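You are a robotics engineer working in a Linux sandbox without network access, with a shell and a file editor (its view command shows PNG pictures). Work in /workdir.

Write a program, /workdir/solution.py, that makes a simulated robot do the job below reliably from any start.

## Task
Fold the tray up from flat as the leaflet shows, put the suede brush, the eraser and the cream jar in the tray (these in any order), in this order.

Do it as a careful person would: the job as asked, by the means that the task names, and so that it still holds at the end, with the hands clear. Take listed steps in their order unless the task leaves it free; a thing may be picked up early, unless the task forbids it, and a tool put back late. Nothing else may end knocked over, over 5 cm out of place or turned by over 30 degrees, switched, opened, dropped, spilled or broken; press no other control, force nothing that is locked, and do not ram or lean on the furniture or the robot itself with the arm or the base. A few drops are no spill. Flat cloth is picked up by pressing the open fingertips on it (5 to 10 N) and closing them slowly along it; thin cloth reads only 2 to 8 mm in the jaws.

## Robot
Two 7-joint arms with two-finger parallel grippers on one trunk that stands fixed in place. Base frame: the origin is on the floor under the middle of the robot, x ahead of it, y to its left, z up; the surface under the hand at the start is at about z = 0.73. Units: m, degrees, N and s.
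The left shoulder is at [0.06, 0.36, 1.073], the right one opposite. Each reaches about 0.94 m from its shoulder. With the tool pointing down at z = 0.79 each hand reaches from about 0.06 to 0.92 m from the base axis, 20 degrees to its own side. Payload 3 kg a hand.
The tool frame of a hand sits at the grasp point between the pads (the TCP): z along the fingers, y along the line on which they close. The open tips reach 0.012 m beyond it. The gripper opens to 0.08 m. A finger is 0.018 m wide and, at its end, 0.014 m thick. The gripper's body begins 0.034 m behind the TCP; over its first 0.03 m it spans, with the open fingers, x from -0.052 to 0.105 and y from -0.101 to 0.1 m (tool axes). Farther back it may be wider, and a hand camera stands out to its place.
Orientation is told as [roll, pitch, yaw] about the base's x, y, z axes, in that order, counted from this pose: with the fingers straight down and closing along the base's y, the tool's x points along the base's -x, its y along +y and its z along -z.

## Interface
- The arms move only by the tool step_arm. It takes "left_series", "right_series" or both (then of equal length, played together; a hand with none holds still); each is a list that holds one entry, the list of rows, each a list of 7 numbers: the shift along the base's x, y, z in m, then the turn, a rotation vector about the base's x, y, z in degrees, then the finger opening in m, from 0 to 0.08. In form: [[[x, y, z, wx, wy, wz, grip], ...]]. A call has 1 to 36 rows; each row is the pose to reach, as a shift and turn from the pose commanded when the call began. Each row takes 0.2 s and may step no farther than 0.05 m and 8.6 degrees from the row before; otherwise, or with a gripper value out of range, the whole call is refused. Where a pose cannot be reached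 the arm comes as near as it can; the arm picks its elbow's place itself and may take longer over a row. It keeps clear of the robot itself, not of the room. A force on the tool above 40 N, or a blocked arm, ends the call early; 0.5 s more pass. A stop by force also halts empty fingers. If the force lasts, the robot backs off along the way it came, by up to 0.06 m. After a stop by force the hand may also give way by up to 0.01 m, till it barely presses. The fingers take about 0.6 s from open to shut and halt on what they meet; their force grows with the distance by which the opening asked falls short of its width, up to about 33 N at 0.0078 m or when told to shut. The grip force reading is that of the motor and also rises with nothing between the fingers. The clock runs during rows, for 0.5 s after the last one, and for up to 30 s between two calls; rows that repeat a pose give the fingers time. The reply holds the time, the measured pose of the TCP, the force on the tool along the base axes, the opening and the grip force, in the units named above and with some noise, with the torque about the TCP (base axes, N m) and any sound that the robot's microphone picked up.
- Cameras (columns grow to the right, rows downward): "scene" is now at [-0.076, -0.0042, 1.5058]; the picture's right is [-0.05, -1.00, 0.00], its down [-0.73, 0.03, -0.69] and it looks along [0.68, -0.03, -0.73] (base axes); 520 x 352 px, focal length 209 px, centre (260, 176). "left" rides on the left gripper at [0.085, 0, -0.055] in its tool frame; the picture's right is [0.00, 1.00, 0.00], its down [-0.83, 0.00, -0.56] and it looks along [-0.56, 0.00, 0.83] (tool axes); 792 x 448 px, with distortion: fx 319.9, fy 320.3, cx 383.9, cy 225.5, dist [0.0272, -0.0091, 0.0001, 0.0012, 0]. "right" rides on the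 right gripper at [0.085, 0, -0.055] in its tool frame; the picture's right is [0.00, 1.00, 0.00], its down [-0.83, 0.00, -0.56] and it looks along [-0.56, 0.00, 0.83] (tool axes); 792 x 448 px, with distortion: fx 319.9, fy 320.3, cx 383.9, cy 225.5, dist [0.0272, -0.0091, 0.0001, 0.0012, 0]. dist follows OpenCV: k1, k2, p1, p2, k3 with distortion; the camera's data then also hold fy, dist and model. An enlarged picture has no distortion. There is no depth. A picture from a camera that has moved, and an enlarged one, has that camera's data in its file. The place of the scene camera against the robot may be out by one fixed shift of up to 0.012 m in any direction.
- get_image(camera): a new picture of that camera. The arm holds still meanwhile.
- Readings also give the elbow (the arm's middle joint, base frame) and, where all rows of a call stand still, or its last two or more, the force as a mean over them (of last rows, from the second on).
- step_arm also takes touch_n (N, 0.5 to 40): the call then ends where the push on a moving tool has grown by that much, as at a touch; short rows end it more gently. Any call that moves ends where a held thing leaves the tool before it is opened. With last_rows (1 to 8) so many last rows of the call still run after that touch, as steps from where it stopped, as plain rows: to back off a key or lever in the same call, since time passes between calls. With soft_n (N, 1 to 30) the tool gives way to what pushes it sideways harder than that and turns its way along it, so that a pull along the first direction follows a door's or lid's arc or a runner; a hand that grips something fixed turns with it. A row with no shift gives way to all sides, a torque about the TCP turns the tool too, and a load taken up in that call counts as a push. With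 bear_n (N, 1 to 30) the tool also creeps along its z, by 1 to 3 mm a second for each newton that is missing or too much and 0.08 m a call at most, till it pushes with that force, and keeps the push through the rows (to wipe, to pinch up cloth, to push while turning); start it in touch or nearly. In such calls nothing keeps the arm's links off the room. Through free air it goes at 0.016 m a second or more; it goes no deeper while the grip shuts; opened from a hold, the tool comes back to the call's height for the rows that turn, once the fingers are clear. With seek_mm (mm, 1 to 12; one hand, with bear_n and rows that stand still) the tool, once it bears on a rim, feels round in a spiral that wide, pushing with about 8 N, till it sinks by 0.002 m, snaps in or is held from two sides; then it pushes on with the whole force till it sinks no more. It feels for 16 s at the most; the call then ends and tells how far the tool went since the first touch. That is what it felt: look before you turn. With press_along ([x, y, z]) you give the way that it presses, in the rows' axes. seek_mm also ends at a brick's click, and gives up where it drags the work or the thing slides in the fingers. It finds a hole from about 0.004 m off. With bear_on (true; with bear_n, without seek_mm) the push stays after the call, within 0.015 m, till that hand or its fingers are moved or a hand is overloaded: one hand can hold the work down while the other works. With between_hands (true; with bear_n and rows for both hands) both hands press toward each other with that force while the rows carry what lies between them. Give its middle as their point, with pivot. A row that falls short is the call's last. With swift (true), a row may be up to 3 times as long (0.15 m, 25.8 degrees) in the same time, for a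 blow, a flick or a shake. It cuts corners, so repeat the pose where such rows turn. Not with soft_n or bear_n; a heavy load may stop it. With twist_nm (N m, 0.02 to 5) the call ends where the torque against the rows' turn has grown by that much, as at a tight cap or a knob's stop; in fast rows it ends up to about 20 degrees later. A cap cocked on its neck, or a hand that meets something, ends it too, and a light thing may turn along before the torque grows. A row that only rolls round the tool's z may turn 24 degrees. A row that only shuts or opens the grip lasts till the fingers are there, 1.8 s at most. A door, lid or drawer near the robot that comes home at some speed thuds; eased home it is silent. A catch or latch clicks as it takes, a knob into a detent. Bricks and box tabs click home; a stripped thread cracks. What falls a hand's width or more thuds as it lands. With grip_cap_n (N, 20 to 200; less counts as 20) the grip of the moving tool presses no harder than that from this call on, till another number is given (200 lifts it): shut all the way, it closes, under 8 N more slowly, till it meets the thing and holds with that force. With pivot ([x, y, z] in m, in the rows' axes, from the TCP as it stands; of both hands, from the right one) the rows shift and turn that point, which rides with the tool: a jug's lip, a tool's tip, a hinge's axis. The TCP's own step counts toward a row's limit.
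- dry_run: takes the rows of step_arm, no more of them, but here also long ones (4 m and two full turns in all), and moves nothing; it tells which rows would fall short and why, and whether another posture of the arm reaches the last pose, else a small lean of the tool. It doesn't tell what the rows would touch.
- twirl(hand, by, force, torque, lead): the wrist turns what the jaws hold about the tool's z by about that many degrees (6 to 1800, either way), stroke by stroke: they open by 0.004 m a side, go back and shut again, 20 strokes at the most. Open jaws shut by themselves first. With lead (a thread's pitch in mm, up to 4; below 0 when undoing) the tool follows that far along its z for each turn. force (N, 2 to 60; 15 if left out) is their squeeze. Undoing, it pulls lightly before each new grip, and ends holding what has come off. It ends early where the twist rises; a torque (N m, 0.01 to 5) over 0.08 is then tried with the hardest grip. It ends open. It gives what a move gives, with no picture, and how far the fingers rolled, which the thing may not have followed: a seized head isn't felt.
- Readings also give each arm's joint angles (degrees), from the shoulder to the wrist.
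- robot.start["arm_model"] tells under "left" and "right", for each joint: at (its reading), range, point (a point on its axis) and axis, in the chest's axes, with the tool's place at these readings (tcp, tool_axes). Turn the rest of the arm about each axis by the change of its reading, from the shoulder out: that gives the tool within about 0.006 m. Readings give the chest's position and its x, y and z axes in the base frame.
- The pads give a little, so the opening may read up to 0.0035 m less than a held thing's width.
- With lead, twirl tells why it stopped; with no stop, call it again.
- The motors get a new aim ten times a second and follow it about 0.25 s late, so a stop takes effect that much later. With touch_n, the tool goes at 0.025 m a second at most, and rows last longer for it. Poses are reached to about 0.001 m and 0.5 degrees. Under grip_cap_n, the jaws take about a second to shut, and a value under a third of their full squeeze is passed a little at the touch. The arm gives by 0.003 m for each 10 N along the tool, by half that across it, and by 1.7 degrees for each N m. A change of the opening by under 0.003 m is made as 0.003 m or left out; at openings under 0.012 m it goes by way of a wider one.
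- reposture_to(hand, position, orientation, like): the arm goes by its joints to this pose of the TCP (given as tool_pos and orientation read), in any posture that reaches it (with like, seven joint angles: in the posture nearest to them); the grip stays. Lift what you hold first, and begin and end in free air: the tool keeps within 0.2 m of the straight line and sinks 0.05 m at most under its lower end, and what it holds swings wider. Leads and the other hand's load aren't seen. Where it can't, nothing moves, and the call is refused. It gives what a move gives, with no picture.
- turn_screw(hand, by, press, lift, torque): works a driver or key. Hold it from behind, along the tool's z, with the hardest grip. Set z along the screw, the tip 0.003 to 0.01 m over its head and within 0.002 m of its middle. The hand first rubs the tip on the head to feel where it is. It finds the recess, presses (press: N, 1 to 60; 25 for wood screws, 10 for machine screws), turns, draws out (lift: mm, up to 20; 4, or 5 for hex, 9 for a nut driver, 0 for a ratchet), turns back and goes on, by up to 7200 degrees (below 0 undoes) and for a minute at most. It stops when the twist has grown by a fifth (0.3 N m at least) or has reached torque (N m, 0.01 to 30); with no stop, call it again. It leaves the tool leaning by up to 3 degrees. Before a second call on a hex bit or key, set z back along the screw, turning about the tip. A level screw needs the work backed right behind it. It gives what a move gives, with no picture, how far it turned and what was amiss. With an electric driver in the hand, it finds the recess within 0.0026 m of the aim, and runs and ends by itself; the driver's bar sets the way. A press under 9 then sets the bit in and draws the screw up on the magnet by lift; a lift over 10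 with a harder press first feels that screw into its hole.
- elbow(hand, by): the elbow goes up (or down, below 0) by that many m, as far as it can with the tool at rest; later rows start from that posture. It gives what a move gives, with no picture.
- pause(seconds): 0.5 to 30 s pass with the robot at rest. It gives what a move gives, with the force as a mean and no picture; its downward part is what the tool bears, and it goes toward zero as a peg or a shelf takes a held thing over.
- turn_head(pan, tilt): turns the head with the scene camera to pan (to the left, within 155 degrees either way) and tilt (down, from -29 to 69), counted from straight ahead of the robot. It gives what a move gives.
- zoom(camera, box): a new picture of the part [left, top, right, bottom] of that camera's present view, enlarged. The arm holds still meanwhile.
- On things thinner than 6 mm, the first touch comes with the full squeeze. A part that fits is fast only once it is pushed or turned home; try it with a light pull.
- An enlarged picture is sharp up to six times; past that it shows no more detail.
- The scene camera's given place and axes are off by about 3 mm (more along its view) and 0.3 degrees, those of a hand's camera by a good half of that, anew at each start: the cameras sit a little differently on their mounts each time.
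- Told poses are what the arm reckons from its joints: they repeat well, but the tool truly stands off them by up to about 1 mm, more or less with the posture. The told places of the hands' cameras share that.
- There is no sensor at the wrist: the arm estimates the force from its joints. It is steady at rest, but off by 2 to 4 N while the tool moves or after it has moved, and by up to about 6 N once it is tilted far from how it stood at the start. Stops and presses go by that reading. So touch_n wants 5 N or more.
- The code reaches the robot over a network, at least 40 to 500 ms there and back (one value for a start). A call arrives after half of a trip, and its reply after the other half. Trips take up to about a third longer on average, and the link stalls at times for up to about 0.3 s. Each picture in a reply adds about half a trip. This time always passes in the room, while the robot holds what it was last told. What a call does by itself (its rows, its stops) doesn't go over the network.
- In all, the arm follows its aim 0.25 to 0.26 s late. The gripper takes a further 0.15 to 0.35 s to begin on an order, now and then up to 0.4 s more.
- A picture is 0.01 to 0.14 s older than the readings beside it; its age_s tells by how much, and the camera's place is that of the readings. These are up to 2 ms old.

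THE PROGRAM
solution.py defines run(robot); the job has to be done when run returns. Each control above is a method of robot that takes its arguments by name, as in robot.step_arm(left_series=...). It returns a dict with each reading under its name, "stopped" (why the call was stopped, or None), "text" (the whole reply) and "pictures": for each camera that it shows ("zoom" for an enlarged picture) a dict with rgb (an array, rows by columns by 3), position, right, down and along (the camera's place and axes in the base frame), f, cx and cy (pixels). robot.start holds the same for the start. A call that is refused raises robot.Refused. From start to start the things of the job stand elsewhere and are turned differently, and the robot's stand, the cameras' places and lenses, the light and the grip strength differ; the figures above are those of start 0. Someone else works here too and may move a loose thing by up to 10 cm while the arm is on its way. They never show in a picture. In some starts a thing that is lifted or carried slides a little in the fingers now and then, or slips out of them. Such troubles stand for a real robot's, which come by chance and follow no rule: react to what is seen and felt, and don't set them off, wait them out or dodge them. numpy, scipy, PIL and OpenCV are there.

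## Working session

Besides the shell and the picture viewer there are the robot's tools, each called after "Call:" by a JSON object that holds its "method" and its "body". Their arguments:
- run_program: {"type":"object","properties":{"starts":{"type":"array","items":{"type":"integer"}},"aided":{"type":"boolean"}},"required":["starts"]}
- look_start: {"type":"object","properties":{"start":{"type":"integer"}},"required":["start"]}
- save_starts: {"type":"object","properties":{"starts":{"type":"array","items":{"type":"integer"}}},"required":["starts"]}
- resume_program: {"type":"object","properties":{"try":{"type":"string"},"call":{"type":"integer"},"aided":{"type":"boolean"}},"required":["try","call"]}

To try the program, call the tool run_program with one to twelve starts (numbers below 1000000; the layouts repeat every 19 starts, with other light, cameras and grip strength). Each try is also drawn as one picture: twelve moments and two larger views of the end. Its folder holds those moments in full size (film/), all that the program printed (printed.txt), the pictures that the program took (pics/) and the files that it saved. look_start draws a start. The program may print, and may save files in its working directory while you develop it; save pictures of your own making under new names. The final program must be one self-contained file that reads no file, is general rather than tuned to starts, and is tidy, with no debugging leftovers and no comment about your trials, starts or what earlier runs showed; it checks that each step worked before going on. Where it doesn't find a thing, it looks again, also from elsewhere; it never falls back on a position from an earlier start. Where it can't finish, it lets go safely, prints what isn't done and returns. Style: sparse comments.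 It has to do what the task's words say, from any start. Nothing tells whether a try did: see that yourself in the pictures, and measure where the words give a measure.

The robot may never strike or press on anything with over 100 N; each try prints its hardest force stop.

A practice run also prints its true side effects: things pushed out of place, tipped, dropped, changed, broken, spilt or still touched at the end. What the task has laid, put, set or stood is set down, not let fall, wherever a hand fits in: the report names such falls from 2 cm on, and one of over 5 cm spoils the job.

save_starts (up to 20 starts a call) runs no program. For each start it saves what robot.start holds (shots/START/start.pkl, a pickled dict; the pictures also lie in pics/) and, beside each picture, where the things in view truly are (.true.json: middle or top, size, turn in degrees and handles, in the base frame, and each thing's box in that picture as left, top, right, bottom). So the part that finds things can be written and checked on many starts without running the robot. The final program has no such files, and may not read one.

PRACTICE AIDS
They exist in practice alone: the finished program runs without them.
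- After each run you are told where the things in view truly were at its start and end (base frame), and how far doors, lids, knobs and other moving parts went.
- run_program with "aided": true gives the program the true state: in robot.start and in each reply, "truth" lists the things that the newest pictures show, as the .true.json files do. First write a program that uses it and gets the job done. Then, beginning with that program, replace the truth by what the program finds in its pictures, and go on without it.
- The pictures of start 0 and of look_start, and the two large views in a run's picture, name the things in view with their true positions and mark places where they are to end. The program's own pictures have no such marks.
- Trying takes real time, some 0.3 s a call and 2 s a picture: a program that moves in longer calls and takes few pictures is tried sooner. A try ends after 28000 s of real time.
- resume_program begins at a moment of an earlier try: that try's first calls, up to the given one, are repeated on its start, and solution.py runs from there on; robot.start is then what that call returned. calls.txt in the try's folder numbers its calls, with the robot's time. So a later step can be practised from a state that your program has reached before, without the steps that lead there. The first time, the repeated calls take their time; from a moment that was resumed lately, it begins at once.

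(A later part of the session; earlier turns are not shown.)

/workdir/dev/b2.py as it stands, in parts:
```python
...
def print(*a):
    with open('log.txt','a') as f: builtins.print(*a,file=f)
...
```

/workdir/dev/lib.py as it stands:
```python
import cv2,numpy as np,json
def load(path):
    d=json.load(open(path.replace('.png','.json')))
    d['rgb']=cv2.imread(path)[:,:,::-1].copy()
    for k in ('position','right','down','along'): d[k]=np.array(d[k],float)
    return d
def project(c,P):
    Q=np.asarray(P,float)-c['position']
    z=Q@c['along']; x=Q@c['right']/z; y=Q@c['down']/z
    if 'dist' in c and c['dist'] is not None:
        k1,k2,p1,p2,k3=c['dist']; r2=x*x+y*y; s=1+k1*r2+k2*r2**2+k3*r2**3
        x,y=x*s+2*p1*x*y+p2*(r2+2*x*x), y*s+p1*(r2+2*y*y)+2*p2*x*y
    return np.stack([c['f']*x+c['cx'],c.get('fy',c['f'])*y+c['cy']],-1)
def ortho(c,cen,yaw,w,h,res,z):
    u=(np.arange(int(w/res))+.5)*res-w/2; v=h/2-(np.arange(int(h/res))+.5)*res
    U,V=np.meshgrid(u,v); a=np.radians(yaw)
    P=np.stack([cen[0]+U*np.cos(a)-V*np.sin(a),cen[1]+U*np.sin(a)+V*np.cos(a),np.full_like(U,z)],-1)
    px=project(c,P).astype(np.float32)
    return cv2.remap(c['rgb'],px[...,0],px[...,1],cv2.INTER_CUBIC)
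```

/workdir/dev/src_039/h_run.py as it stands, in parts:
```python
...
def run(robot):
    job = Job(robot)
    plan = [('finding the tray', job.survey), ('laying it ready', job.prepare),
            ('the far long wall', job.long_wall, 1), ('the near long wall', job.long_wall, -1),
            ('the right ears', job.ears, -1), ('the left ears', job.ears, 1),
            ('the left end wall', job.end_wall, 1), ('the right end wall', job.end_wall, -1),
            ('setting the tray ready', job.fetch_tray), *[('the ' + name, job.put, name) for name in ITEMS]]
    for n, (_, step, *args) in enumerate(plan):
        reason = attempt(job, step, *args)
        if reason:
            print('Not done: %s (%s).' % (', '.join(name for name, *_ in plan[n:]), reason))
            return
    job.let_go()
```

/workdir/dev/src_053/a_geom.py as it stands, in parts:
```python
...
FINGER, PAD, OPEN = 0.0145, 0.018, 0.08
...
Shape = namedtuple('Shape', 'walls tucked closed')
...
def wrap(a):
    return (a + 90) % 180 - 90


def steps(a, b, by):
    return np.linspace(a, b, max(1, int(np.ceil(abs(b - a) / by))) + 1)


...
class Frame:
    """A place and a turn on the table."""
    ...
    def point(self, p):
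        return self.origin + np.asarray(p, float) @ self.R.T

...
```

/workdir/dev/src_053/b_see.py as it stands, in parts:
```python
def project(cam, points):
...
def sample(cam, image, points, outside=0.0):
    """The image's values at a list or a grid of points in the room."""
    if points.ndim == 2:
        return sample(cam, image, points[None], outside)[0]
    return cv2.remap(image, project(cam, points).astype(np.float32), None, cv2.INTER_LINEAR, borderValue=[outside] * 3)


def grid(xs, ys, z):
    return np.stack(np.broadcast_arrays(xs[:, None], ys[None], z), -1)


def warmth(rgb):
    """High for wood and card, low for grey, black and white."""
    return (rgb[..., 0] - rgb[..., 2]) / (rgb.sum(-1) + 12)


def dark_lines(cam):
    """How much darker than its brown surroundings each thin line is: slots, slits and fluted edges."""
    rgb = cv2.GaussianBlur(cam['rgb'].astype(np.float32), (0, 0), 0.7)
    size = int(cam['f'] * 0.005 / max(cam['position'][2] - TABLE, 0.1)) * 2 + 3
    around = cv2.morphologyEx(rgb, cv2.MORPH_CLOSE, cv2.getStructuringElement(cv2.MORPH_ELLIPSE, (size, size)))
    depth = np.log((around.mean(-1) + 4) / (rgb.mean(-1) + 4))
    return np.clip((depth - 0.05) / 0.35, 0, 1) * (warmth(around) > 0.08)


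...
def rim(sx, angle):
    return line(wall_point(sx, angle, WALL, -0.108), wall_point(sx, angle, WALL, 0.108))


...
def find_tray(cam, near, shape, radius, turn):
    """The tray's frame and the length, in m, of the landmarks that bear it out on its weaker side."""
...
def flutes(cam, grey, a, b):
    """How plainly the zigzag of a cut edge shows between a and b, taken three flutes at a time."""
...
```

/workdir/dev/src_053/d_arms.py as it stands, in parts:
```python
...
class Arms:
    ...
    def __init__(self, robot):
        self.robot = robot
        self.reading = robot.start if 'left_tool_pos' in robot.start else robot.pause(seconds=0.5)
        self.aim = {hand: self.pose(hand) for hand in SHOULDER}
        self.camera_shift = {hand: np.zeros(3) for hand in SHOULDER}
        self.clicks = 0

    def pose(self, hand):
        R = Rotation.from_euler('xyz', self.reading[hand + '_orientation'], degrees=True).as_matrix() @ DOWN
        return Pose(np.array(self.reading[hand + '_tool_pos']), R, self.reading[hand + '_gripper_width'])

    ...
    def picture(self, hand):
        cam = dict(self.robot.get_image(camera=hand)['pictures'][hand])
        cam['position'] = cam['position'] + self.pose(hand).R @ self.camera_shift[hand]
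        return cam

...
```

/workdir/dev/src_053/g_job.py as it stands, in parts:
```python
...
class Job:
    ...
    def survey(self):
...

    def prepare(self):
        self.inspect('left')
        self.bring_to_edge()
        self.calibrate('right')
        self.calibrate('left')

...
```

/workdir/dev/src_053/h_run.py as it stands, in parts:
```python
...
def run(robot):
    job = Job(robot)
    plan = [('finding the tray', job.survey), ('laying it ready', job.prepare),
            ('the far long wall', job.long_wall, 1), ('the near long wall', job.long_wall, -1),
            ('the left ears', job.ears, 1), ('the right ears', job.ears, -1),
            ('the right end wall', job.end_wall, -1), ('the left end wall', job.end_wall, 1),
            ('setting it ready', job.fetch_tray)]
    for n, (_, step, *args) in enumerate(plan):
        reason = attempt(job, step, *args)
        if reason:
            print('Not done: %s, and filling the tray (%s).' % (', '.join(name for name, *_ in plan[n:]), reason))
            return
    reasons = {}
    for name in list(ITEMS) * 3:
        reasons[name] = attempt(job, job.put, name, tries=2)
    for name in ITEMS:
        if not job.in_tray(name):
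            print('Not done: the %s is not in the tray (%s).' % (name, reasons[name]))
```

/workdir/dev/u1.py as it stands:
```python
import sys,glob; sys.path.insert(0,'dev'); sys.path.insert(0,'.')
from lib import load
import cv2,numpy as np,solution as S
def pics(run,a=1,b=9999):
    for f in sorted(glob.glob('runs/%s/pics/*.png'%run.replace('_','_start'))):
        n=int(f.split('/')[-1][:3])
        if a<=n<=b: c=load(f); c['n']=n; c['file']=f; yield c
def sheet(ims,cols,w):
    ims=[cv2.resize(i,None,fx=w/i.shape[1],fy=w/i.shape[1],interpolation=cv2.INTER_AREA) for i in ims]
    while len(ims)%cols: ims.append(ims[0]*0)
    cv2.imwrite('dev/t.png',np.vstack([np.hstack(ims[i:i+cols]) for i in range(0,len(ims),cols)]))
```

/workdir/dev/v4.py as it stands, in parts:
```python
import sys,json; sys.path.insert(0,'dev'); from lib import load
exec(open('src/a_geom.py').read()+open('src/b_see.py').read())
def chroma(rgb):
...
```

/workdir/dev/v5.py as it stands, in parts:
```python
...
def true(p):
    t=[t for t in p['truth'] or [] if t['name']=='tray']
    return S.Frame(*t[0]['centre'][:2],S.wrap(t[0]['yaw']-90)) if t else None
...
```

View /workdir/dev/t.png

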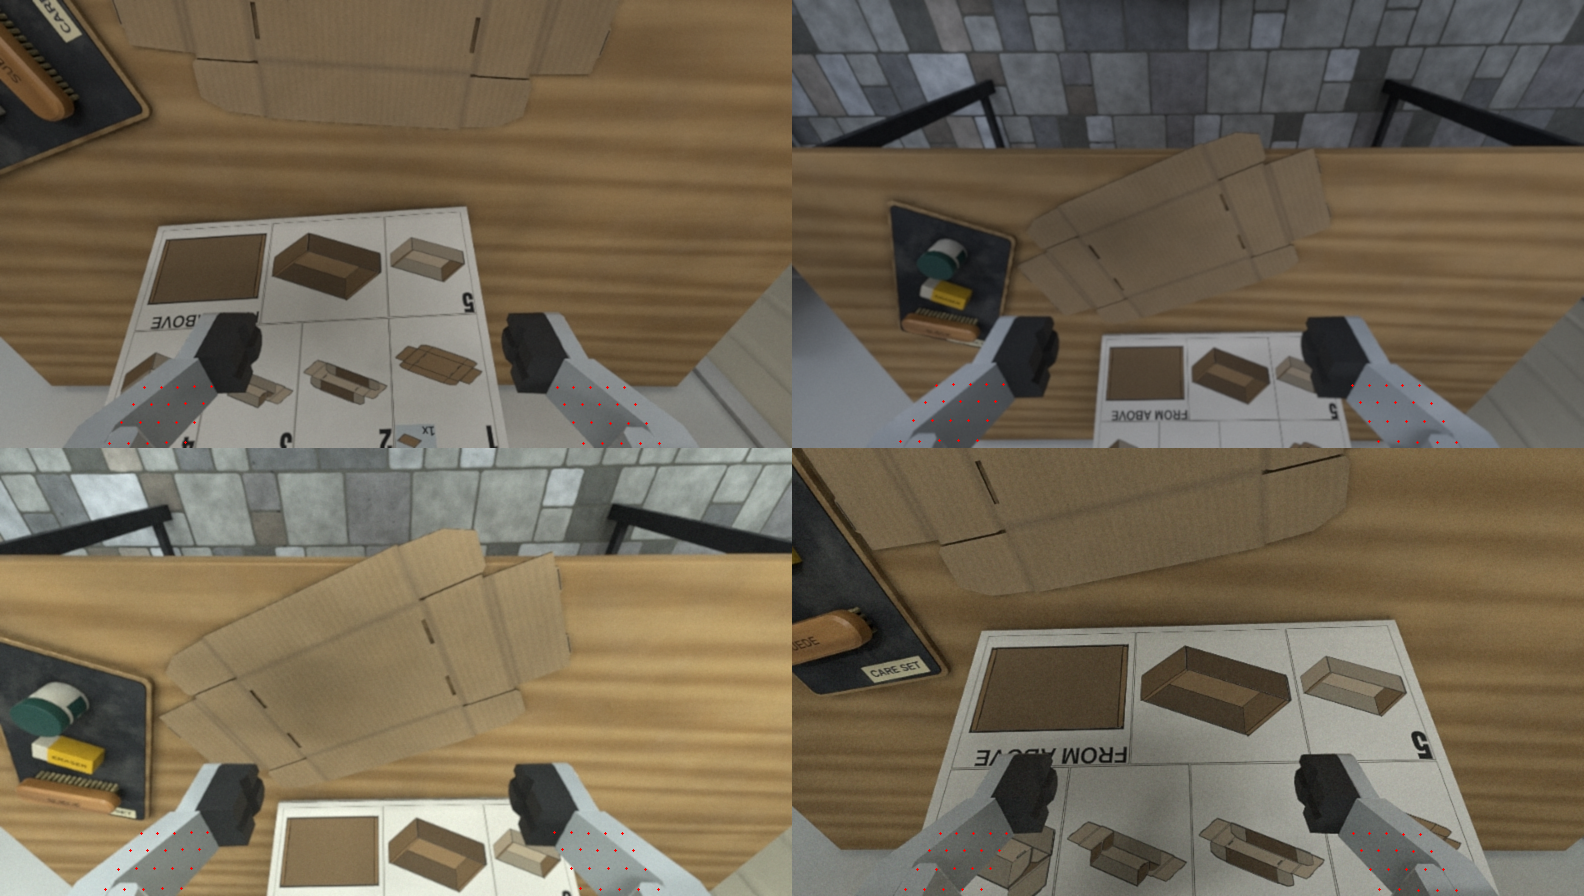

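```bash
cd /workdir && cat > dev/u4.py <<'E'
from u1 import *
import os,pickle,json
from scipy.spatial.transform import Rotation
rows=[]
for s in sorted(int(d) for d in os.listdir('shots')):
    st=pickle.load(open('shots/%d/start.pkl'%s,'rb'))
    T=json.load(open('shots/%d/pics/000_scene.true.json'%s))['things']
    t=[x for x in T if x['name']=='tray'][0]
    F=S.Frame(*t['centre'][:2],S.wrap(t['yaw']+90))
    for hand in ('left','right'):
        c=st['pictures'][hand]
        R=Rotation.from_euler('xyz',st[hand+'_orientation'],degrees=True).as_matrix()@S.DOWN
        p=np.array(st[hand+'_tool_pos'])
        rgb=c['rgb'].astype(np.float32)
        P=np.array([(0.009,sg*y,z) for sg in (1,-1) for y in S.steps(0.046,0.052,0.001) for z in S.steps(-0.023,-0.016,0.001)])
        fing=np.median(S.sample(c,rgb,p+P@R.T),0)
        card=S.sample(c,rgb,F.point(S.grid(S.steps(-.12,.12,.005),S.steps(-.17,.17,.005),0.003).reshape(-1,3)),np.nan)
        card=card[np.isfinite(card).all(1)]
        card=np.median(card,0) if len(card)>100 else np.full(3,np.nan)
        w=S.warmth(rgb); tab=np.median(rgb[w>0.12],0)
        g=fing.mean()/fing
        rows.append((s,hand=='left',*fing,S.warmth(fing),S.warmth(card),S.warmth(tab),S.warmth(card*g),S.warmth(tab*g),*np.log(tab[:2]/tab[1:]),*np.log((tab*g)[:2]/(tab*g)[1:]),tab[1],tab[1]/fing.mean()))
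A=np.array(rows); np.set_printoptions(precision=3,suppress=True,linewidth=200)
names='s left fR fG fB wfing wcard wtab wcard* wtab* tRG tGB tRG* tGB* tG tG/f'.split()
for i,n in enumerate(names[2:],2): print(n,np.nanpercentile(A[:,i],[0,5,50,95,100]),np.nanstd(A[:,i]).round(3))
print(A[np.argsort(A[:,6])[:12]])
E
python3 dev/u4.py
```

```text
fR [ 59.969  75.579  95.08  126.825 161.917] 16.325
fG [ 60.14   75.913  95.991 129.272 162.355] 17.012
fB [ 57.203  73.311  95.228 127.174 156.801] 17.15
wfing [-0.065 -0.038 -0.002  0.035  0.053] 0.022
wcard [0.085 0.107 0.143 0.175 0.19 ] 0.021
wtab [0.133 0.151 0.172 0.207 0.224] 0.018
wcard* [0.128 0.136 0.145 0.153 0.155] 0.005
wtab* [0.155 0.162 0.178 0.193 0.2  ] 0.01
tRG [0.118 0.152 0.201 0.26  0.278] 0.034
tGB [0.288 0.317 0.364 0.432 0.466] 0.033
tRG* [0.181 0.203 0.23  0.253 0.271] 0.015
tGB* [0.301 0.316 0.346 0.38  0.396] 0.02
tG [ 62.    74.85  91.5  113.   156.  ] 13.602
tG/f [0.678 0.836 0.954 1.106 1.24 ] 0.085
[[1019.       1.      98.759  111.132  116.481   -0.052    0.085    0.133    0.138    0.185    0.118    0.316    0.236    0.363   96.       0.882]
 [2016.       0.      96.962  109.64   118.728   -0.065    0.088    0.135    0.152    0.198    0.148    0.288    0.271    0.367  100.       0.922]
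 [2014.       1.      85.516   94.983   98.697   -0.045    0.095    0.142    0.141    0.188    0.144    0.317    0.249    0.356  103.       1.107]
 [2038.       1.      91.576  101.94   105.638   -0.045    0.099    0.146    0.145    0.191    0.145    0.33     0.252    0.366   96.       0.963]
 [2053.       0.      92.631  100.156  106.488   -0.045    0.1      0.143    0.144    0.186    0.164    0.298    0.242    0.359  101.       1.012]
 [2009.       0.      81.49    91.325   93.594   -0.043    0.103    0.149    0.148    0.193    0.142    0.348    0.256    0.373   85.       0.957]
 [  14.       1.      89.43    99.971   96.307   -0.023    0.106    0.154    0.131    0.18     0.127    0.379    0.238    0.341  111.       1.166]
 [2007.       1.      90.875  100.361   99.115   -0.027    0.107    0.151    0.136    0.18     0.136    0.358    0.235    0.346  103.       1.064]
 [2045.       1.      97.305  108.08   108.547   -0.034    0.108    0.15     0.143    0.186    0.132    0.361    0.237    0.365   99.       0.946]
 [2053.       1.      68.015   71.926   76.139   -0.036    0.108    0.156    0.142    0.19     0.194    0.317    0.25     0.374   70.       0.972]
 [2018.       0.      87.122   93.273   95.377   -0.029    0.111    0.16     0.14     0.189    0.18     0.343    0.249    0.366   86.       0.936]
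 [2020.       0.     113.027  121.926  127.023   -0.037    0.111    0.156    0.148    0.192    0.184    0.318    0.26     0.359   99.       0.82 ]]
```

```bash
cd /workdir && python3 - <<'E'
import re
def sub(f,a,b,n=1):
    s=open(f).read(); assert s.count(a)>=1,(f,a); 
    if n==1: assert s.count(a)==1,(f,a,s.count(a))
    open(f,'w').write(s.replace(a,b))
sub('src/b_see.py','''def warmth(rgb):''','''def white_balance(cam, pose):
    """Gains on red, green and blue that make the hand's own fingers grey."""
    on_fingers = [(PAD / 2, side * (pose.grip / 2 + y), z)
                  for side in (1, -1) for y in steps(0.006, 0.012, 0.001) for z in steps(-0.023, -0.016, 0.001)]
    grey = np.median(sample(cam, np.float32(cam['rgb']), pose.p + np.array(on_fingers) @ pose.R.T), axis=0) + 1
    return np.clip(grey.mean() / grey, 0.8, 1.25)


def warmth(rgb):''')
sub('src/b_see.py',"cam['rgb'].astype(np.float32)","cam['rgb']",0)
sub('src/c_room.py',"cam['rgb'].astype(np.float32)","cam['rgb']",0)
sub('src/d_arms.py','''        self.clicks = 0

''','''        self.gains = {}
        self.clicks = 0

''')
sub('src/d_arms.py','''        cam['position'] = cam['position'] + self.pose(hand).R @ self.camera_shift[hand]
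''','''        if hand not in self.gains:
            self.gains[hand] = white_balance(cam, self.pose(hand))
        cam['rgb'] = np.float32(cam['rgb'] * self.gains[hand])
        cam['position'] = cam['position'] + self.pose(hand).R @ self.camera_shift[hand]
''')
sub('src/g_job.py','''    def prepare(self):
''','''    def prepare(self):
        self.survey()
''')
sub('src/h_run.py',"""    plan = [('finding the tray', job.survey), ('laying it ready', job.prepare),
""","""    plan = [('laying the blank ready', job.prepare),
""")
sub('src/h_run.py',"'setting it ready'","'setting the tray ready'")
E
sh dev/mk.sh final; cat dev/hook.py; cat dev/v5.py; cat dev/sum.sh; head -30 runs/053_start1007/calls.txt | cut -c1-200
```

```text
# ---- dev overlay ----
import pickle as _pk, traceback as _tb, time as _time
_S = dict(n=0, T={}, job=None, pics=[], t=0, verbose=0)
def log(*a):
    with open('log.txt', 'a') as f: print(*a, file=f)
def _true():
    t = _S['T'].get('tray')
    return Frame(*t['centre'][:2], wrap(t['yaw'] - 90)) if t else None
def _angles():
    T = _S['T']; t = T.get('tray')
    if not t: return ''
    swap = {'l': 'r', 'r': 'l', 'f': 'b', 'b': 'f'} if sind(t['yaw']) > 0 else {}
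    out = {}
    for n, v in T.items():
        if 'now' in v and abs(v['now']) > 2.5:
            k = ''.join(swap.get(w[0], w[0]) if w in ('left', 'right', 'front', 'back') else w[0] for w in n.split()[1:])
            out[k] = v['now']
    return ' '.join('%s=%.0f' % kv for kv in sorted(out.items()))
class _Robot:
    def __init__(s, r):
        s.r = r; s.start = r.start; s.Refused = r.Refused; s.note(r.start)
    def note(s, r):
        for t in r.get('truth') or []: _S['T'][t['name']] = t
        _S['t'] = r.get('time', _S['t'])
    def __getattr__(s, name):
        def call(**kw):
            r = getattr(s.r, name)(**kw); _S['n'] += 1; s.note(r)
            if 'left_joint angles' in r: _S.setdefault('J', []).append((_S['n'], _S.get('step'), {h: (r[h + '_joint angles'], r[h + '_tool_pos'], r[h + '_orientation'], r[h + '_wrist_force'], r[h + '_elbow']) for h in ('left', 'right')}))
            if name in ('reposture_to', 'elbow'): log('  #%d' % _S['n'], name, kw['hand'], np.round(r[kw['hand'] + '_joint angles']))
            if r.get('stopped'): log('  #%d STOP' % _S['n'], r['stopped'].replace('(the readings are from after the stop)', '').replace('; the commanded pose is now the measured one', '').replace('the force on the tool passed its limit at', 'FORCE'))
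            for l in r['text'].split('\n'):
                if 'out of reach' in l or 'heard' in l: log('  #%d' % _S['n'], l[:200])
            if name in ('get_image', 'zoom'):
                for c in r['pictures'].values():
                    c['n'] = _S['n']
                    _S['pics'].append(dict(n=_S['n'], cam={k: v for k, v in c.items() if k != 'rgb'}, truth=r.get('truth')))
            return r
        return call
def _wrap(owner, name, after=None, before=None):
    f = getattr(owner, name) if not isinstance(owner, dict) else owner[name]
    def g(*a, **k):
        if before: before(*a, **k)
        r = f(*a, **k)
        if after: after(r, *a, **k)
        return r
    if isinstance(owner, dict): owner[name] = g
    else: setattr(owner, name, g)
def _fmt(f): return '(%.3f %.3f %.1f)' % (*f.origin[:2], f.yaw)
def _found(r, cam, near, shape, radius, turn):
    t = _true(); f, q = r
    if _S['pics']: _S['pics'][-1].update(near=(*near.origin[:2], near.yaw), walls=dict(shape.walls), closed=set(shape.closed), tucked=set(shape.tucked), radius=radius, turn=turn)
    err = ' err %s %.1f' % (np.round(t.local(f.origin)[:2] * 1000).astype(int), f.yaw - t.yaw) if t else ''
    log('  #%d find r%.2f %s q%.3f%s | %s' % (cam.get('n', 0), radius, _fmt(f), q, err, _angles()))
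_wrap(globals(), 'find_tray', _found)
_fl = []
_wrap(globals(), 'flutes', lambda r, *a: _fl.append(r))
_wrap(globals(), 'best_angle', lambda r, *a: log('     angle', r, 'amp %.3f med %.3f' % (max(_fl), np.median(_fl))), lambda *a: _fl.clear())
_wrap(Room, 'spot', lambda r, s, *a: log('  spot', _fmt(r), 'edge', _fmt(s.edge)))
def _moved(r, s, ways, *a, **k):
    if _S['verbose'] and _S['job'].tray:
        t = _true() or _S['job'].tray
        log('    #%d' % _S['n'], *['%s%s F%s w%.0f' % (h[0], np.round(t.local(s.pose(h).p + TIP * s.pose(h).R[:, 2]) * 1000).astype(int), np.round(s.reading[h + '_wrist_force']).astype(int), s.pose(h).grip * 1000) for h in ways], '|', _angles(), _fmt(t))
_wrap(Arms, 'move', _moved)
_wrap(Arms, 'wait', lambda r, s, t: log('    #%d dwelt' % _S['n'], _angles()))
_wrap(Job, '__init__', lambda r, s, *a: _S.update(job=s))
_wrap(Job, 'calibrate', lambda r, s, h: log('  calib', h, np.round(s.arms.camera_shift[h] * 1000, 1)))
def _item(r, cam, colour, name, allowed, tumbled):
    t = _S['T'].get(name)
    if r:
        f = Frame(*t['centre'][:2], t['yaw']) if t else r.frame
        log('  #%d %s %s base %.2f err %s %.0f' % (cam.get('n', 0), name, _fmt(r.frame), r.base, np.round(f.local(r.frame.origin)[:2] * 1000).astype(int), wrap(r.frame.yaw - f.yaw)), t and (t['centre'][2], t.get('tilt')))
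_wrap(globals(), 'find_item', _item)
_wrap(Job, 'choose_grasp', lambda r, s, n: log('  grasp', np.round(r.p, 3), 'heading %.0f' % heading(r.R), 'tilt %.0f' % np.degrees(np.arccos(-r.R[2, 2])), r.grip))
_wrap(Job, 'choose_slot', lambda r, s, *a: log('  slot', np.round(r.p, 3), 'heading %.0f' % heading(r.R)))
def items_only(robot):
    job = Job(robot); job.walls.update({1: 90, -1: 90}); job.closed |= {1, -1}
    job.survey()
    log(attempt(job, job.fetch_tray))
    for name in ITEMS: log(attempt(job, job.put, name))
class _Done(Exception): pass
def _step(name):
    f = getattr(Job, name)
    def g(s, *a):
        log('#%d t=%.0f == %s %s' % (_S['n'], _S['t'], name, a))
        if (name, *a) == STOP_AT: raise _Done
        _S['verbose'] = name in VERBOSE; _S['step'] = (name, *a)
        try: return f(s, *a)
        except Exception as e:
            log('  #%d TROUBLE' % _S['n'], repr(e)[:160], '|', _angles())
            if STRICT: raise _Done
            raise
    setattr(Job, name, g)
for _n in ('survey', 'prepare', 'long_wall', 'ears', 'end_wall', 'fetch_tray', 'put', 'check'):
    if hasattr(Job, _n): _step(_n)
STOP_AT = None; VERBOSE = (); STRICT = False; MAIN = run
def run(robot):
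    t0 = _time.process_time()
    try: MAIN(_Robot(robot))
    except _Done: pass
    except Exception: log(_tb.format_exc())
    log('#%d t=%.0f cpu=%.0f END' % (_S['n'], _S['t'], _time.process_time() - t0), _angles())
    _pk.dump(_S['pics'], open('pics.pkl', 'wb')); _pk.dump(_S.get('J'), open('joints.pkl', 'wb'))
    if _S['job'] and _S['job'].room: np.save('height.npy', _S['job'].room.height.astype(np.float16))
import sys,glob,pickle,cv2,numpy as np
sys.path.insert(0,'.'); sys.path.insert(0,'dev')
from lib import load
import solution as S
def cams(run):
    run=run.replace("_","_start") if "_" in run and "start" not in run else run
    d=(glob.glob('runs/%s/'%run)+glob.glob('runs/%s*/'%run))[0]
    P=pickle.load(open(d+'pics.pkl','rb')); fs=[f for f in sorted(glob.glob(d+'pics/*.png')) if '/000_' not in f]
    assert len(P)==len(fs),(len(P),len(fs))
    for p,f in zip(P,fs):
        c=dict(p['cam']); c['rgb']=cv2.imread(f)[:,:,::-1].copy(); c['file']=f
        yield p,c
def true(p):
    t=[t for t in p['truth'] or [] if t['name']=='tray']
    return S.Frame(*t[0]['centre'][:2],S.wrap(t[0]['yaw']-90)) if t else None
if __name__=='__main__':
    ims=[]
    for run,sel in (('038',(166,171,182)),('039',(2,5,6))):
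        for p,c in cams(run):
            if p['n'] in sel:
                t=true(p); g=S.grid(np.arange(0.11,-0.11,-0.0006),np.arange(0.16,-0.16,-0.0006),0.0605)
                o=S.sample(c,c['rgb'],t.point(g)); ims.append(o[:,:,::-1]); print(p['n'],t.local(c['position']).round(3))
    cv2.imwrite('dev/t.png',np.vstack([np.hstack(ims[:3]),np.hstack(ims[3:])]))
# usage: sum.sh N  (summary of last N runs)
for d in $(ls -d runs/*/ | tail -${1:-1}); do echo "== $d"; grep -E "TROUBLE|STOP|reach|END|Error|error|spot|calib|heard" $d/log.txt | grep -v -E "as was asked|held thing left the tool$|calib|click, click" | sed "s,| [bfl][wb][=e].*,," | cut -c1-${2:-170}; cat $d/printed.txt | head -5; done
1 2.0 s step_arm
2 2.2 s get_image
3 2.4 s get_image
4 4.4 s step_arm
5 4.5 s get_image
6 4.8 s get_image
7 9.1 s step_arm
8 10.8 s reposture_to
9 13.9 s step_arm
10 14.1 s get_image
11 18.1 s step_arm
12 18.2 s get_image
13 19.5 s step_arm
14 20.8 s step_arm
15 22.5 s step_arm
16 30.4 s step_arm
17 38.3 s step_arm
18 40.9 s step_arm
19 42.2 s step_arm
20 43.9 s step_arm
21 47.1 s step_arm
22 48.7 s reposture_to
23 51.2 s step_arm
24 51.3 s get_image
25 53.0 s step_arm
26 53.2 s get_image
27 55.2 s step_arm
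28 55.4 s get_image
29 59.4 s step_arm
30 59.5 s get_image
```

```bash
cd /workdir && cat > dev/u5.py <<'E'
from u1 import *
import os,pickle,json
from scipy.spatial.transform import Rotation
def measure(c):
    g=c['rgb'].astype(np.float32).mean(-1)
    # sharpness: steepest slope over contrast at the pads' borders
    out=[]
    for x0,x1 in ((190,270),(495,580)):
        a=g[305:400,x0:x1]
        s=cv2.GaussianBlur(a,(0,0),0.5); b=cv2.GaussianBlur(a,(0,0),2.5)
        m=lambda u:np.hypot(cv2.Sobel(u,-1,1,0),cv2.Sobel(u,-1,0,1))
        out.append(np.percentile(m(s),98.5)/np.percentile(m(b),98.5))
    hp=g-cv2.GaussianBlur(g,(0,0),1.2)
    return np.mean(out),np.median(abs(hp))/np.median(g)*100,np.median(g)
if __name__=='__main__':
    rows=[]
    for s in sorted(int(d) for d in os.listdir('shots')):
        for hand in ('left','right'):
            rows.append((s,hand=='left',*measure(load('shots/%d/pics/000_%s.png'%(s,hand)))))
    A=np.array(rows); np.set_printoptions(precision=3,suppress=True,linewidth=200)
    for i in (2,3,4): print(np.percentile(A[:,i],[0,5,25,50,75,95,100]))
    print(A[np.argsort(A[:,2])[:14]]); print(A[np.argsort(-A[:,3])[:10]]); print(A[np.argsort(A[:,4])[:6]]); print(A[np.argsort(-A[:,4])[:6]])
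    for d in sorted(glob.glob('runs/05[03]_*')):
        fs=[sorted(glob.glob(d+'/pics/*%s.png'%h)) for h in ('left','right')]
        if all(fs): print(d,[np.round(measure(load(f[0])),2) for f in fs])
E
python3 dev/u5.py
```

```text
[1.747 2.003 2.197 2.418 2.622 2.935 3.12 ]
[0.521 0.567 0.716 0.918 1.205 1.554 1.778]
[ 63.333  75.333  82.417  90.667 100.667 112.067 152.   ]
[[  15.       1.       1.747    0.807   85.   ]
 [2025.       1.       1.848    0.788   98.333]
 [2035.       1.       1.913    0.9    125.667]
 [2003.       1.       1.935    0.704   81.   ]
 [2055.       0.       1.954    0.877   83.667]
 [  18.       0.       1.97     0.537   95.667]
 [1019.       0.       1.973    0.929   97.   ]
 [   5.       0.       1.986    0.951   84.667]
 [2023.       0.       2.006    0.591   82.667]
 [2016.       1.       2.009    0.819   84.   ]
 [   0.       1.       2.014    0.626  108.667]
 [2038.       1.       2.016    1.105   98.333]
 [2049.       1.       2.018    1.432   96.   ]
 [2006.       0.       2.023    1.391  107.   ]]
[[2022.       0.       2.674    1.778   88.333]
 [   4.       0.       2.463    1.721   84.   ]
 [   3.       1.       2.654    1.71    76.333]
 [2031.       1.       2.087    1.646   72.333]
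 [2018.       0.       2.476    1.641   87.667]
 [2015.       1.       2.656    1.616   79.333]
 [  13.       0.       2.024    1.589   77.667]
 [2030.       0.       2.431    1.571   81.333]
 [2055.       1.       2.737    1.552   90.   ]
 [2041.       1.       2.776    1.537   81.333]]
[[  10.       1.       2.053    0.779   63.333]
 [2046.       0.       2.455    1.009   66.667]
 [2031.       1.       2.087    1.646   72.333]
 [2053.       1.       2.906    0.99    73.333]
 [   2.       1.       3.023    0.706   74.   ]
 [2042.       0.       2.61     0.687   75.   ]]
[[2028.       0.       2.504    1.242  152.   ]
 [2035.       1.       1.913    0.9    125.667]
 [2047.       0.       2.152    1.074  119.667]
 [2051.       0.       2.572    1.018  118.667]
 [2054.       0.       2.853    0.882  118.   ]
 [   9.       0.       2.529    0.521  115.667]]
runs/050_start101 [array([ 2.29,  0.55, 98.  ], dtype=float32), array([ 2.56,  1.5 , 83.33], dtype=float32)]
runs/050_start102 [array([ 2.64,  1.4 , 93.67], dtype=float32), array([ 2.38,  0.92, 91.  ], dtype=float32)]
runs/050_start103 [array([ 2.34,  0.68, 82.67], dtype=float32), array([  2.08,   0.53, 109.  ], dtype=float32)]
runs/050_start104 [array([ 2.7 ,  0.67, 93.  ], dtype=float32), array([ 2.32,  0.89, 95.67], dtype=float32)]
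runs/050_start105 [array([ 2.58,  0.59, 87.67], dtype=float32), array([ 2.63,  1.39, 93.  ], dtype=float32)]
runs/050_start106 [array([ 2.31,  1.41, 95.33], dtype=float32), array([ 2.  ,  0.83, 91.67], dtype=float32)]
runs/050_start13 [array([ 2.39,  0.73, 75.33], dtype=float32), array([ 2.02,  1.59, 77.67], dtype=float32)]
runs/050_start19 [array([ 2.2 ,  1.48, 94.  ], dtype=float32), array([  2.07,   0.54, 104.33], dtype=float32)]
runs/050_start22 [array([ 3.05,  1.02, 85.67], dtype=float32), array([  2.07,   0.51, 103.33], dtype=float32)]
runs/050_start35 [array([ 2.7 ,  1.58, 83.67], dtype=float32), array([  2.42,   0.97, 100.67], dtype=float32)]
runs/050_start4 [array([ 2.95,  1.09, 92.33], dtype=float32), array([ 2.46,  1.72, 84.  ], dtype=float32)]
runs/050_start56 [array([ 2.22,  1.39, 84.33], dtype=float32), array([ 2.97,  0.7 , 91.  ], dtype=float32)]
runs/053_start1007 [array([ 3.12,  0.96, 85.33], dtype=float32), array([ 2.64,  0.78, 82.  ], dtype=float32)]
runs/053_start1008 [array([ 2.78,  1.23, 87.  ], dtype=float32), array([  2.39,   0.93, 102.33], dtype=float32)]
runs/053_start1009 [array([ 2.33,  1.51, 99.67], dtype=float32), array([ 2.08,  1.78, 85.33], dtype=float32)]
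runs/053_start1010 [array([ 2.52,  0.67, 95.67], dtype=float32), array([ 2.76,  1.31, 97.  ], dtype=float32)]
runs/053_start1011 [array([ 2.11,  0.58, 79.33], dtype=float32), array([ 1.88,  0.71, 80.33], dtype=float32)]
runs/053_start1012 [array([ 2.25,  0.67, 89.67], dtype=float32), array([ 2.74,  1.4 , 84.  ], dtype=float32)]
runs/053_start1019 [array([ 2.14,  1.33, 96.67], dtype=float32), array([ 1.97,  0.93, 97.  ], dtype=float32)]
runs/053_start1021 [array([  2.59,   0.63, 104.67], dtype=float32), array([  2.62,   0.78, 116.  ], dtype=float32)]
runs/053_start1022 [array([ 2.6 ,  1.36, 95.  ], dtype=float32), array([  2.26,   0.87, 100.  ], dtype=float32)]
runs/053_start1023 [array([  2.7 ,   0.66, 119.67], dtype=float32), array([ 2.65,  1.15, 99.33], dtype=float32)]
runs/053_start1024 [array([ 2.15,  1.1 , 84.33], dtype=float32), array([ 2.02,  0.81, 95.  ], dtype=float32)]
runs/053_start1025 [array([ 2.43,  0.67, 97.  ], dtype=float32), array([  2.21,   1.52, 102.67], dtype=float32)]
```

```bash
cd /workdir && ls runs/053_start1007/ runs/053_start1007/pics | tr '\n' ' ' | sed 's/\.json//g' | tr ' ' '\n' | grep png | tr '\n' ' '; echo; awk '{print $1,$4}' runs/053_start1007/calls.txt | grep -v step_arm | grep -v get_image | tr '\n' ';'; echo; awk '{print $1,$4}' runs/053_start1008/calls.txt | grep -v step_arm | grep -v get_image | tr '\n' ';'
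cat > dev/u2.py <<'E'
from u1 import *
ims=[]
for c in pics('053_1007',1,400):
    im=c['rgb'][...,::-1].copy(); cv2.putText(im,str(c['n']),(10,50),0,1.8,(0,0,255),4); ims.append(im)
sheet(ims,8,240)
E
python3 dev/u2.py
```

```text
film.png 000_left.png 000_right.png 000_scene.png 002_left.png 003_right.png 005_left.png 006_right.png 011_left.png 014_left.png 030_left.png 032_left.png 034_left.png 037_left.png 049_left.png 052_right.png 054_right.png 057_left.png 059_left.png 064_left.png 078_left.png 080_left.png 097_left.png 102_right.png 111_right.png 113_right.png 123_right.png 131_right.png 134_right.png 144_right.png 153_right.png 155_right.png 166_right.png 174_right.png 177_right.png 189_right.png 195_right.png 204_right.png 207_right.png 222_right.png 226_left.png 234_left.png 249_left.png 256_left.png 264_right.png 280_right.png 285_right.png 297_right.png 351_left.png 357_left.png 368_left.png 400_right.png 402_right.png 404_right.png 406_right.png 412_right.png 415_left.png 425_right.png 427_right.png 429_right.png 435_right.png 443_right.png 445_right.png 447_right.png 453_right.png 460_right.png 
8 reposture_to;22 reposture_to;38 reposture_to;50 reposture_to;70 pause;75 reposture_to;76 reposture_to;80 reposture_to;93 pause;111 pause;129 pause;134 reposture_to;148 pause;153 reposture_to;154 reposture_to;158 reposture_to;160 reposture_to;179 pause;184 reposture_to;188 reposture_to;202 pause;208 pause;215 reposture_to;230 pause;236 pause;252 pause;305 reposture_to;320 pause;
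8 reposture_to;21 reposture_to;33 reposture_to;65 pause;70 reposture_to;71 reposture_to;91 pause;96 reposture_to;113 pause;119 pause;126 reposture_to;127 reposture_to;139 pause;145 pause;159 pause;189 reposture_to;204 pause;
```

View /workdir/dev/t.png

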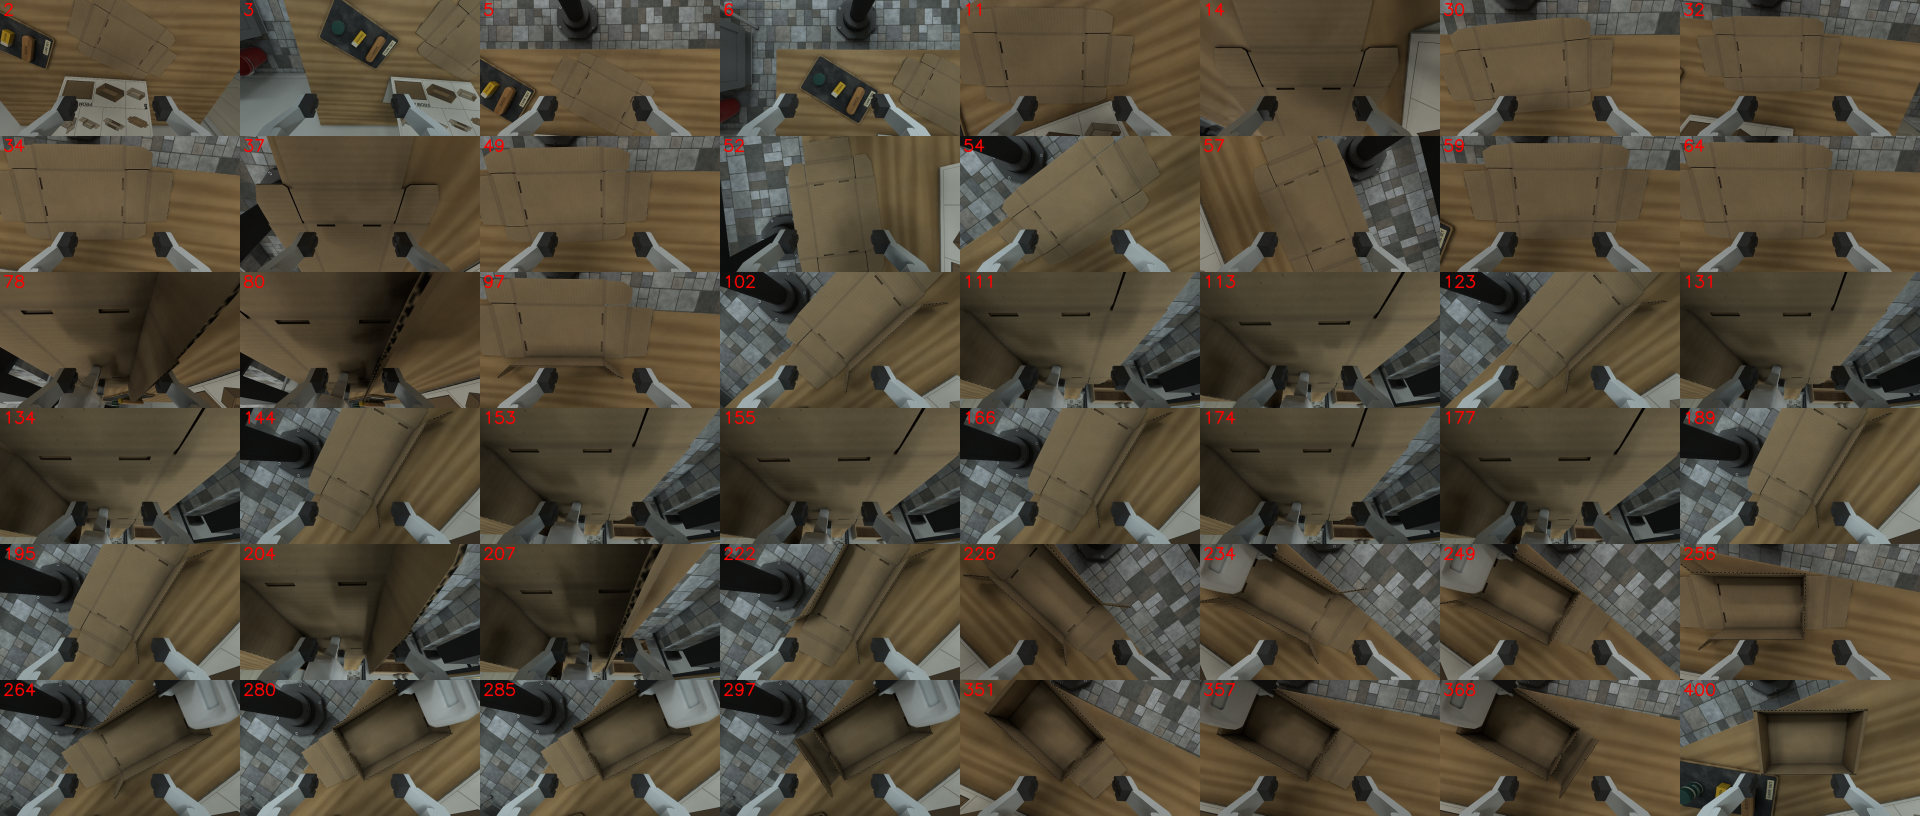

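```bash
cd /workdir && cat > dev/u6.py <<'E'
from u1 import *
from functools import partial
near=None; ims=[]
shape=S.Shape({1:88.,-1:0.},set(),set())
for c in pics('053_1007',97,200):
    if c['n'] not in (97,102,123,144,166,189,195): continue
    c['rgb']=np.float32(c['rgb'])
    near=near or S.Frame(c['position'][0]+0.05,c['position'][1]-0.09)
    f,e=S.find_tray(c,near,shape,0.12,21); near=f
    grey=np.log(c['rgb'].mean(-1)+4)
    out=[]
    for sx in (1,-1):
        A=S.steps(30,120,0.5); v=np.array([S.flutes(c,grey,*f.point(S.rim(sx,a))[[0,-1]]) for a in A]); out.append((A[v.argmax()],round(v.max(),3),round(np.median(v),3)))
    print(c['n'],f.origin.round(3),round(f.yaw,1),round(e,3),out)
    im=c['rgb'][...,::-1].astype(np.uint8).copy()
    px=S.project(c,f.point(S.rim(-1,out[1][0]))[[0,-1]]).astype(int)
    for p in px: cv2.circle(im,tuple(p),4,(0,0,255),1)
    if c['n'] in (102,144,189,195): ims.append(im)
sheet(ims,2,792)
E
python3 dev/u6.py; sed -n 80,100p runs/053_start1007/calls.txt
```

```text
97 [0.552 0.259 0.73 ] 3.2 0.087 [(np.float64(93.0), np.float64(0.486), np.float64(0.005)), (np.float64(30.0), np.float64(0.044), np.float64(0.003))]
102 [0.552 0.259 0.73 ] 3.1 0.087 [(np.float64(95.0), np.float64(0.43), np.float64(0.003)), (np.float64(38.5), np.float64(0.045), np.float64(0.002))]
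123 [0.554 0.26  0.73 ] 3.4 0.088 [(np.float64(95.0), np.float64(0.447), np.float64(0.003)), (np.float64(40.5), np.float64(0.042), np.float64(0.002))]
144 [0.555 0.261 0.73 ] 3.7 0.088 [(np.float64(95.0), np.float64(0.418), np.float64(0.003)), (np.float64(43.5), np.float64(0.031), np.float64(0.002))]
166 [0.557 0.261 0.73 ] 3.8 0.087 [(np.float64(95.0), np.float64(0.474), np.float64(0.003)), (np.float64(42.5), np.float64(0.031), np.float64(0.002))]
189 [0.558 0.261 0.73 ] 4.0 0.084 [(np.float64(95.0), np.float64(0.452), np.float64(0.003)), (np.float64(43.0), np.float64(0.027), np.float64(0.002))]
195 [0.558 0.26  0.73 ] 4.0 0.086 [(np.float64(95.0), np.float64(0.445), np.float64(0.004)), (np.float64(43.0), np.float64(0.039), np.float64(0.002))]
80 164.1 s reposture_to
81 166.7 s step_arm
82 166.9 s get_image
83 172.4 s step_arm
84 175.6 s step_arm
85 177.3 s step_arm
86 178.9 s step_arm
87 180.8 s step_arm
88 188.3 s step_arm
89 188.4 s get_image
90 194.0 s step_arm
91 194.1 s get_image
92 197.1 s step_arm
93 204.7 s pause
94 206.9 s step_arm
95 209.2 s step_arm
96 211.0 s step_arm
97 215.3 s step_arm
98 217.7 s step_arm
99 218.0 s get_image
100 223.5 s step_arm
```

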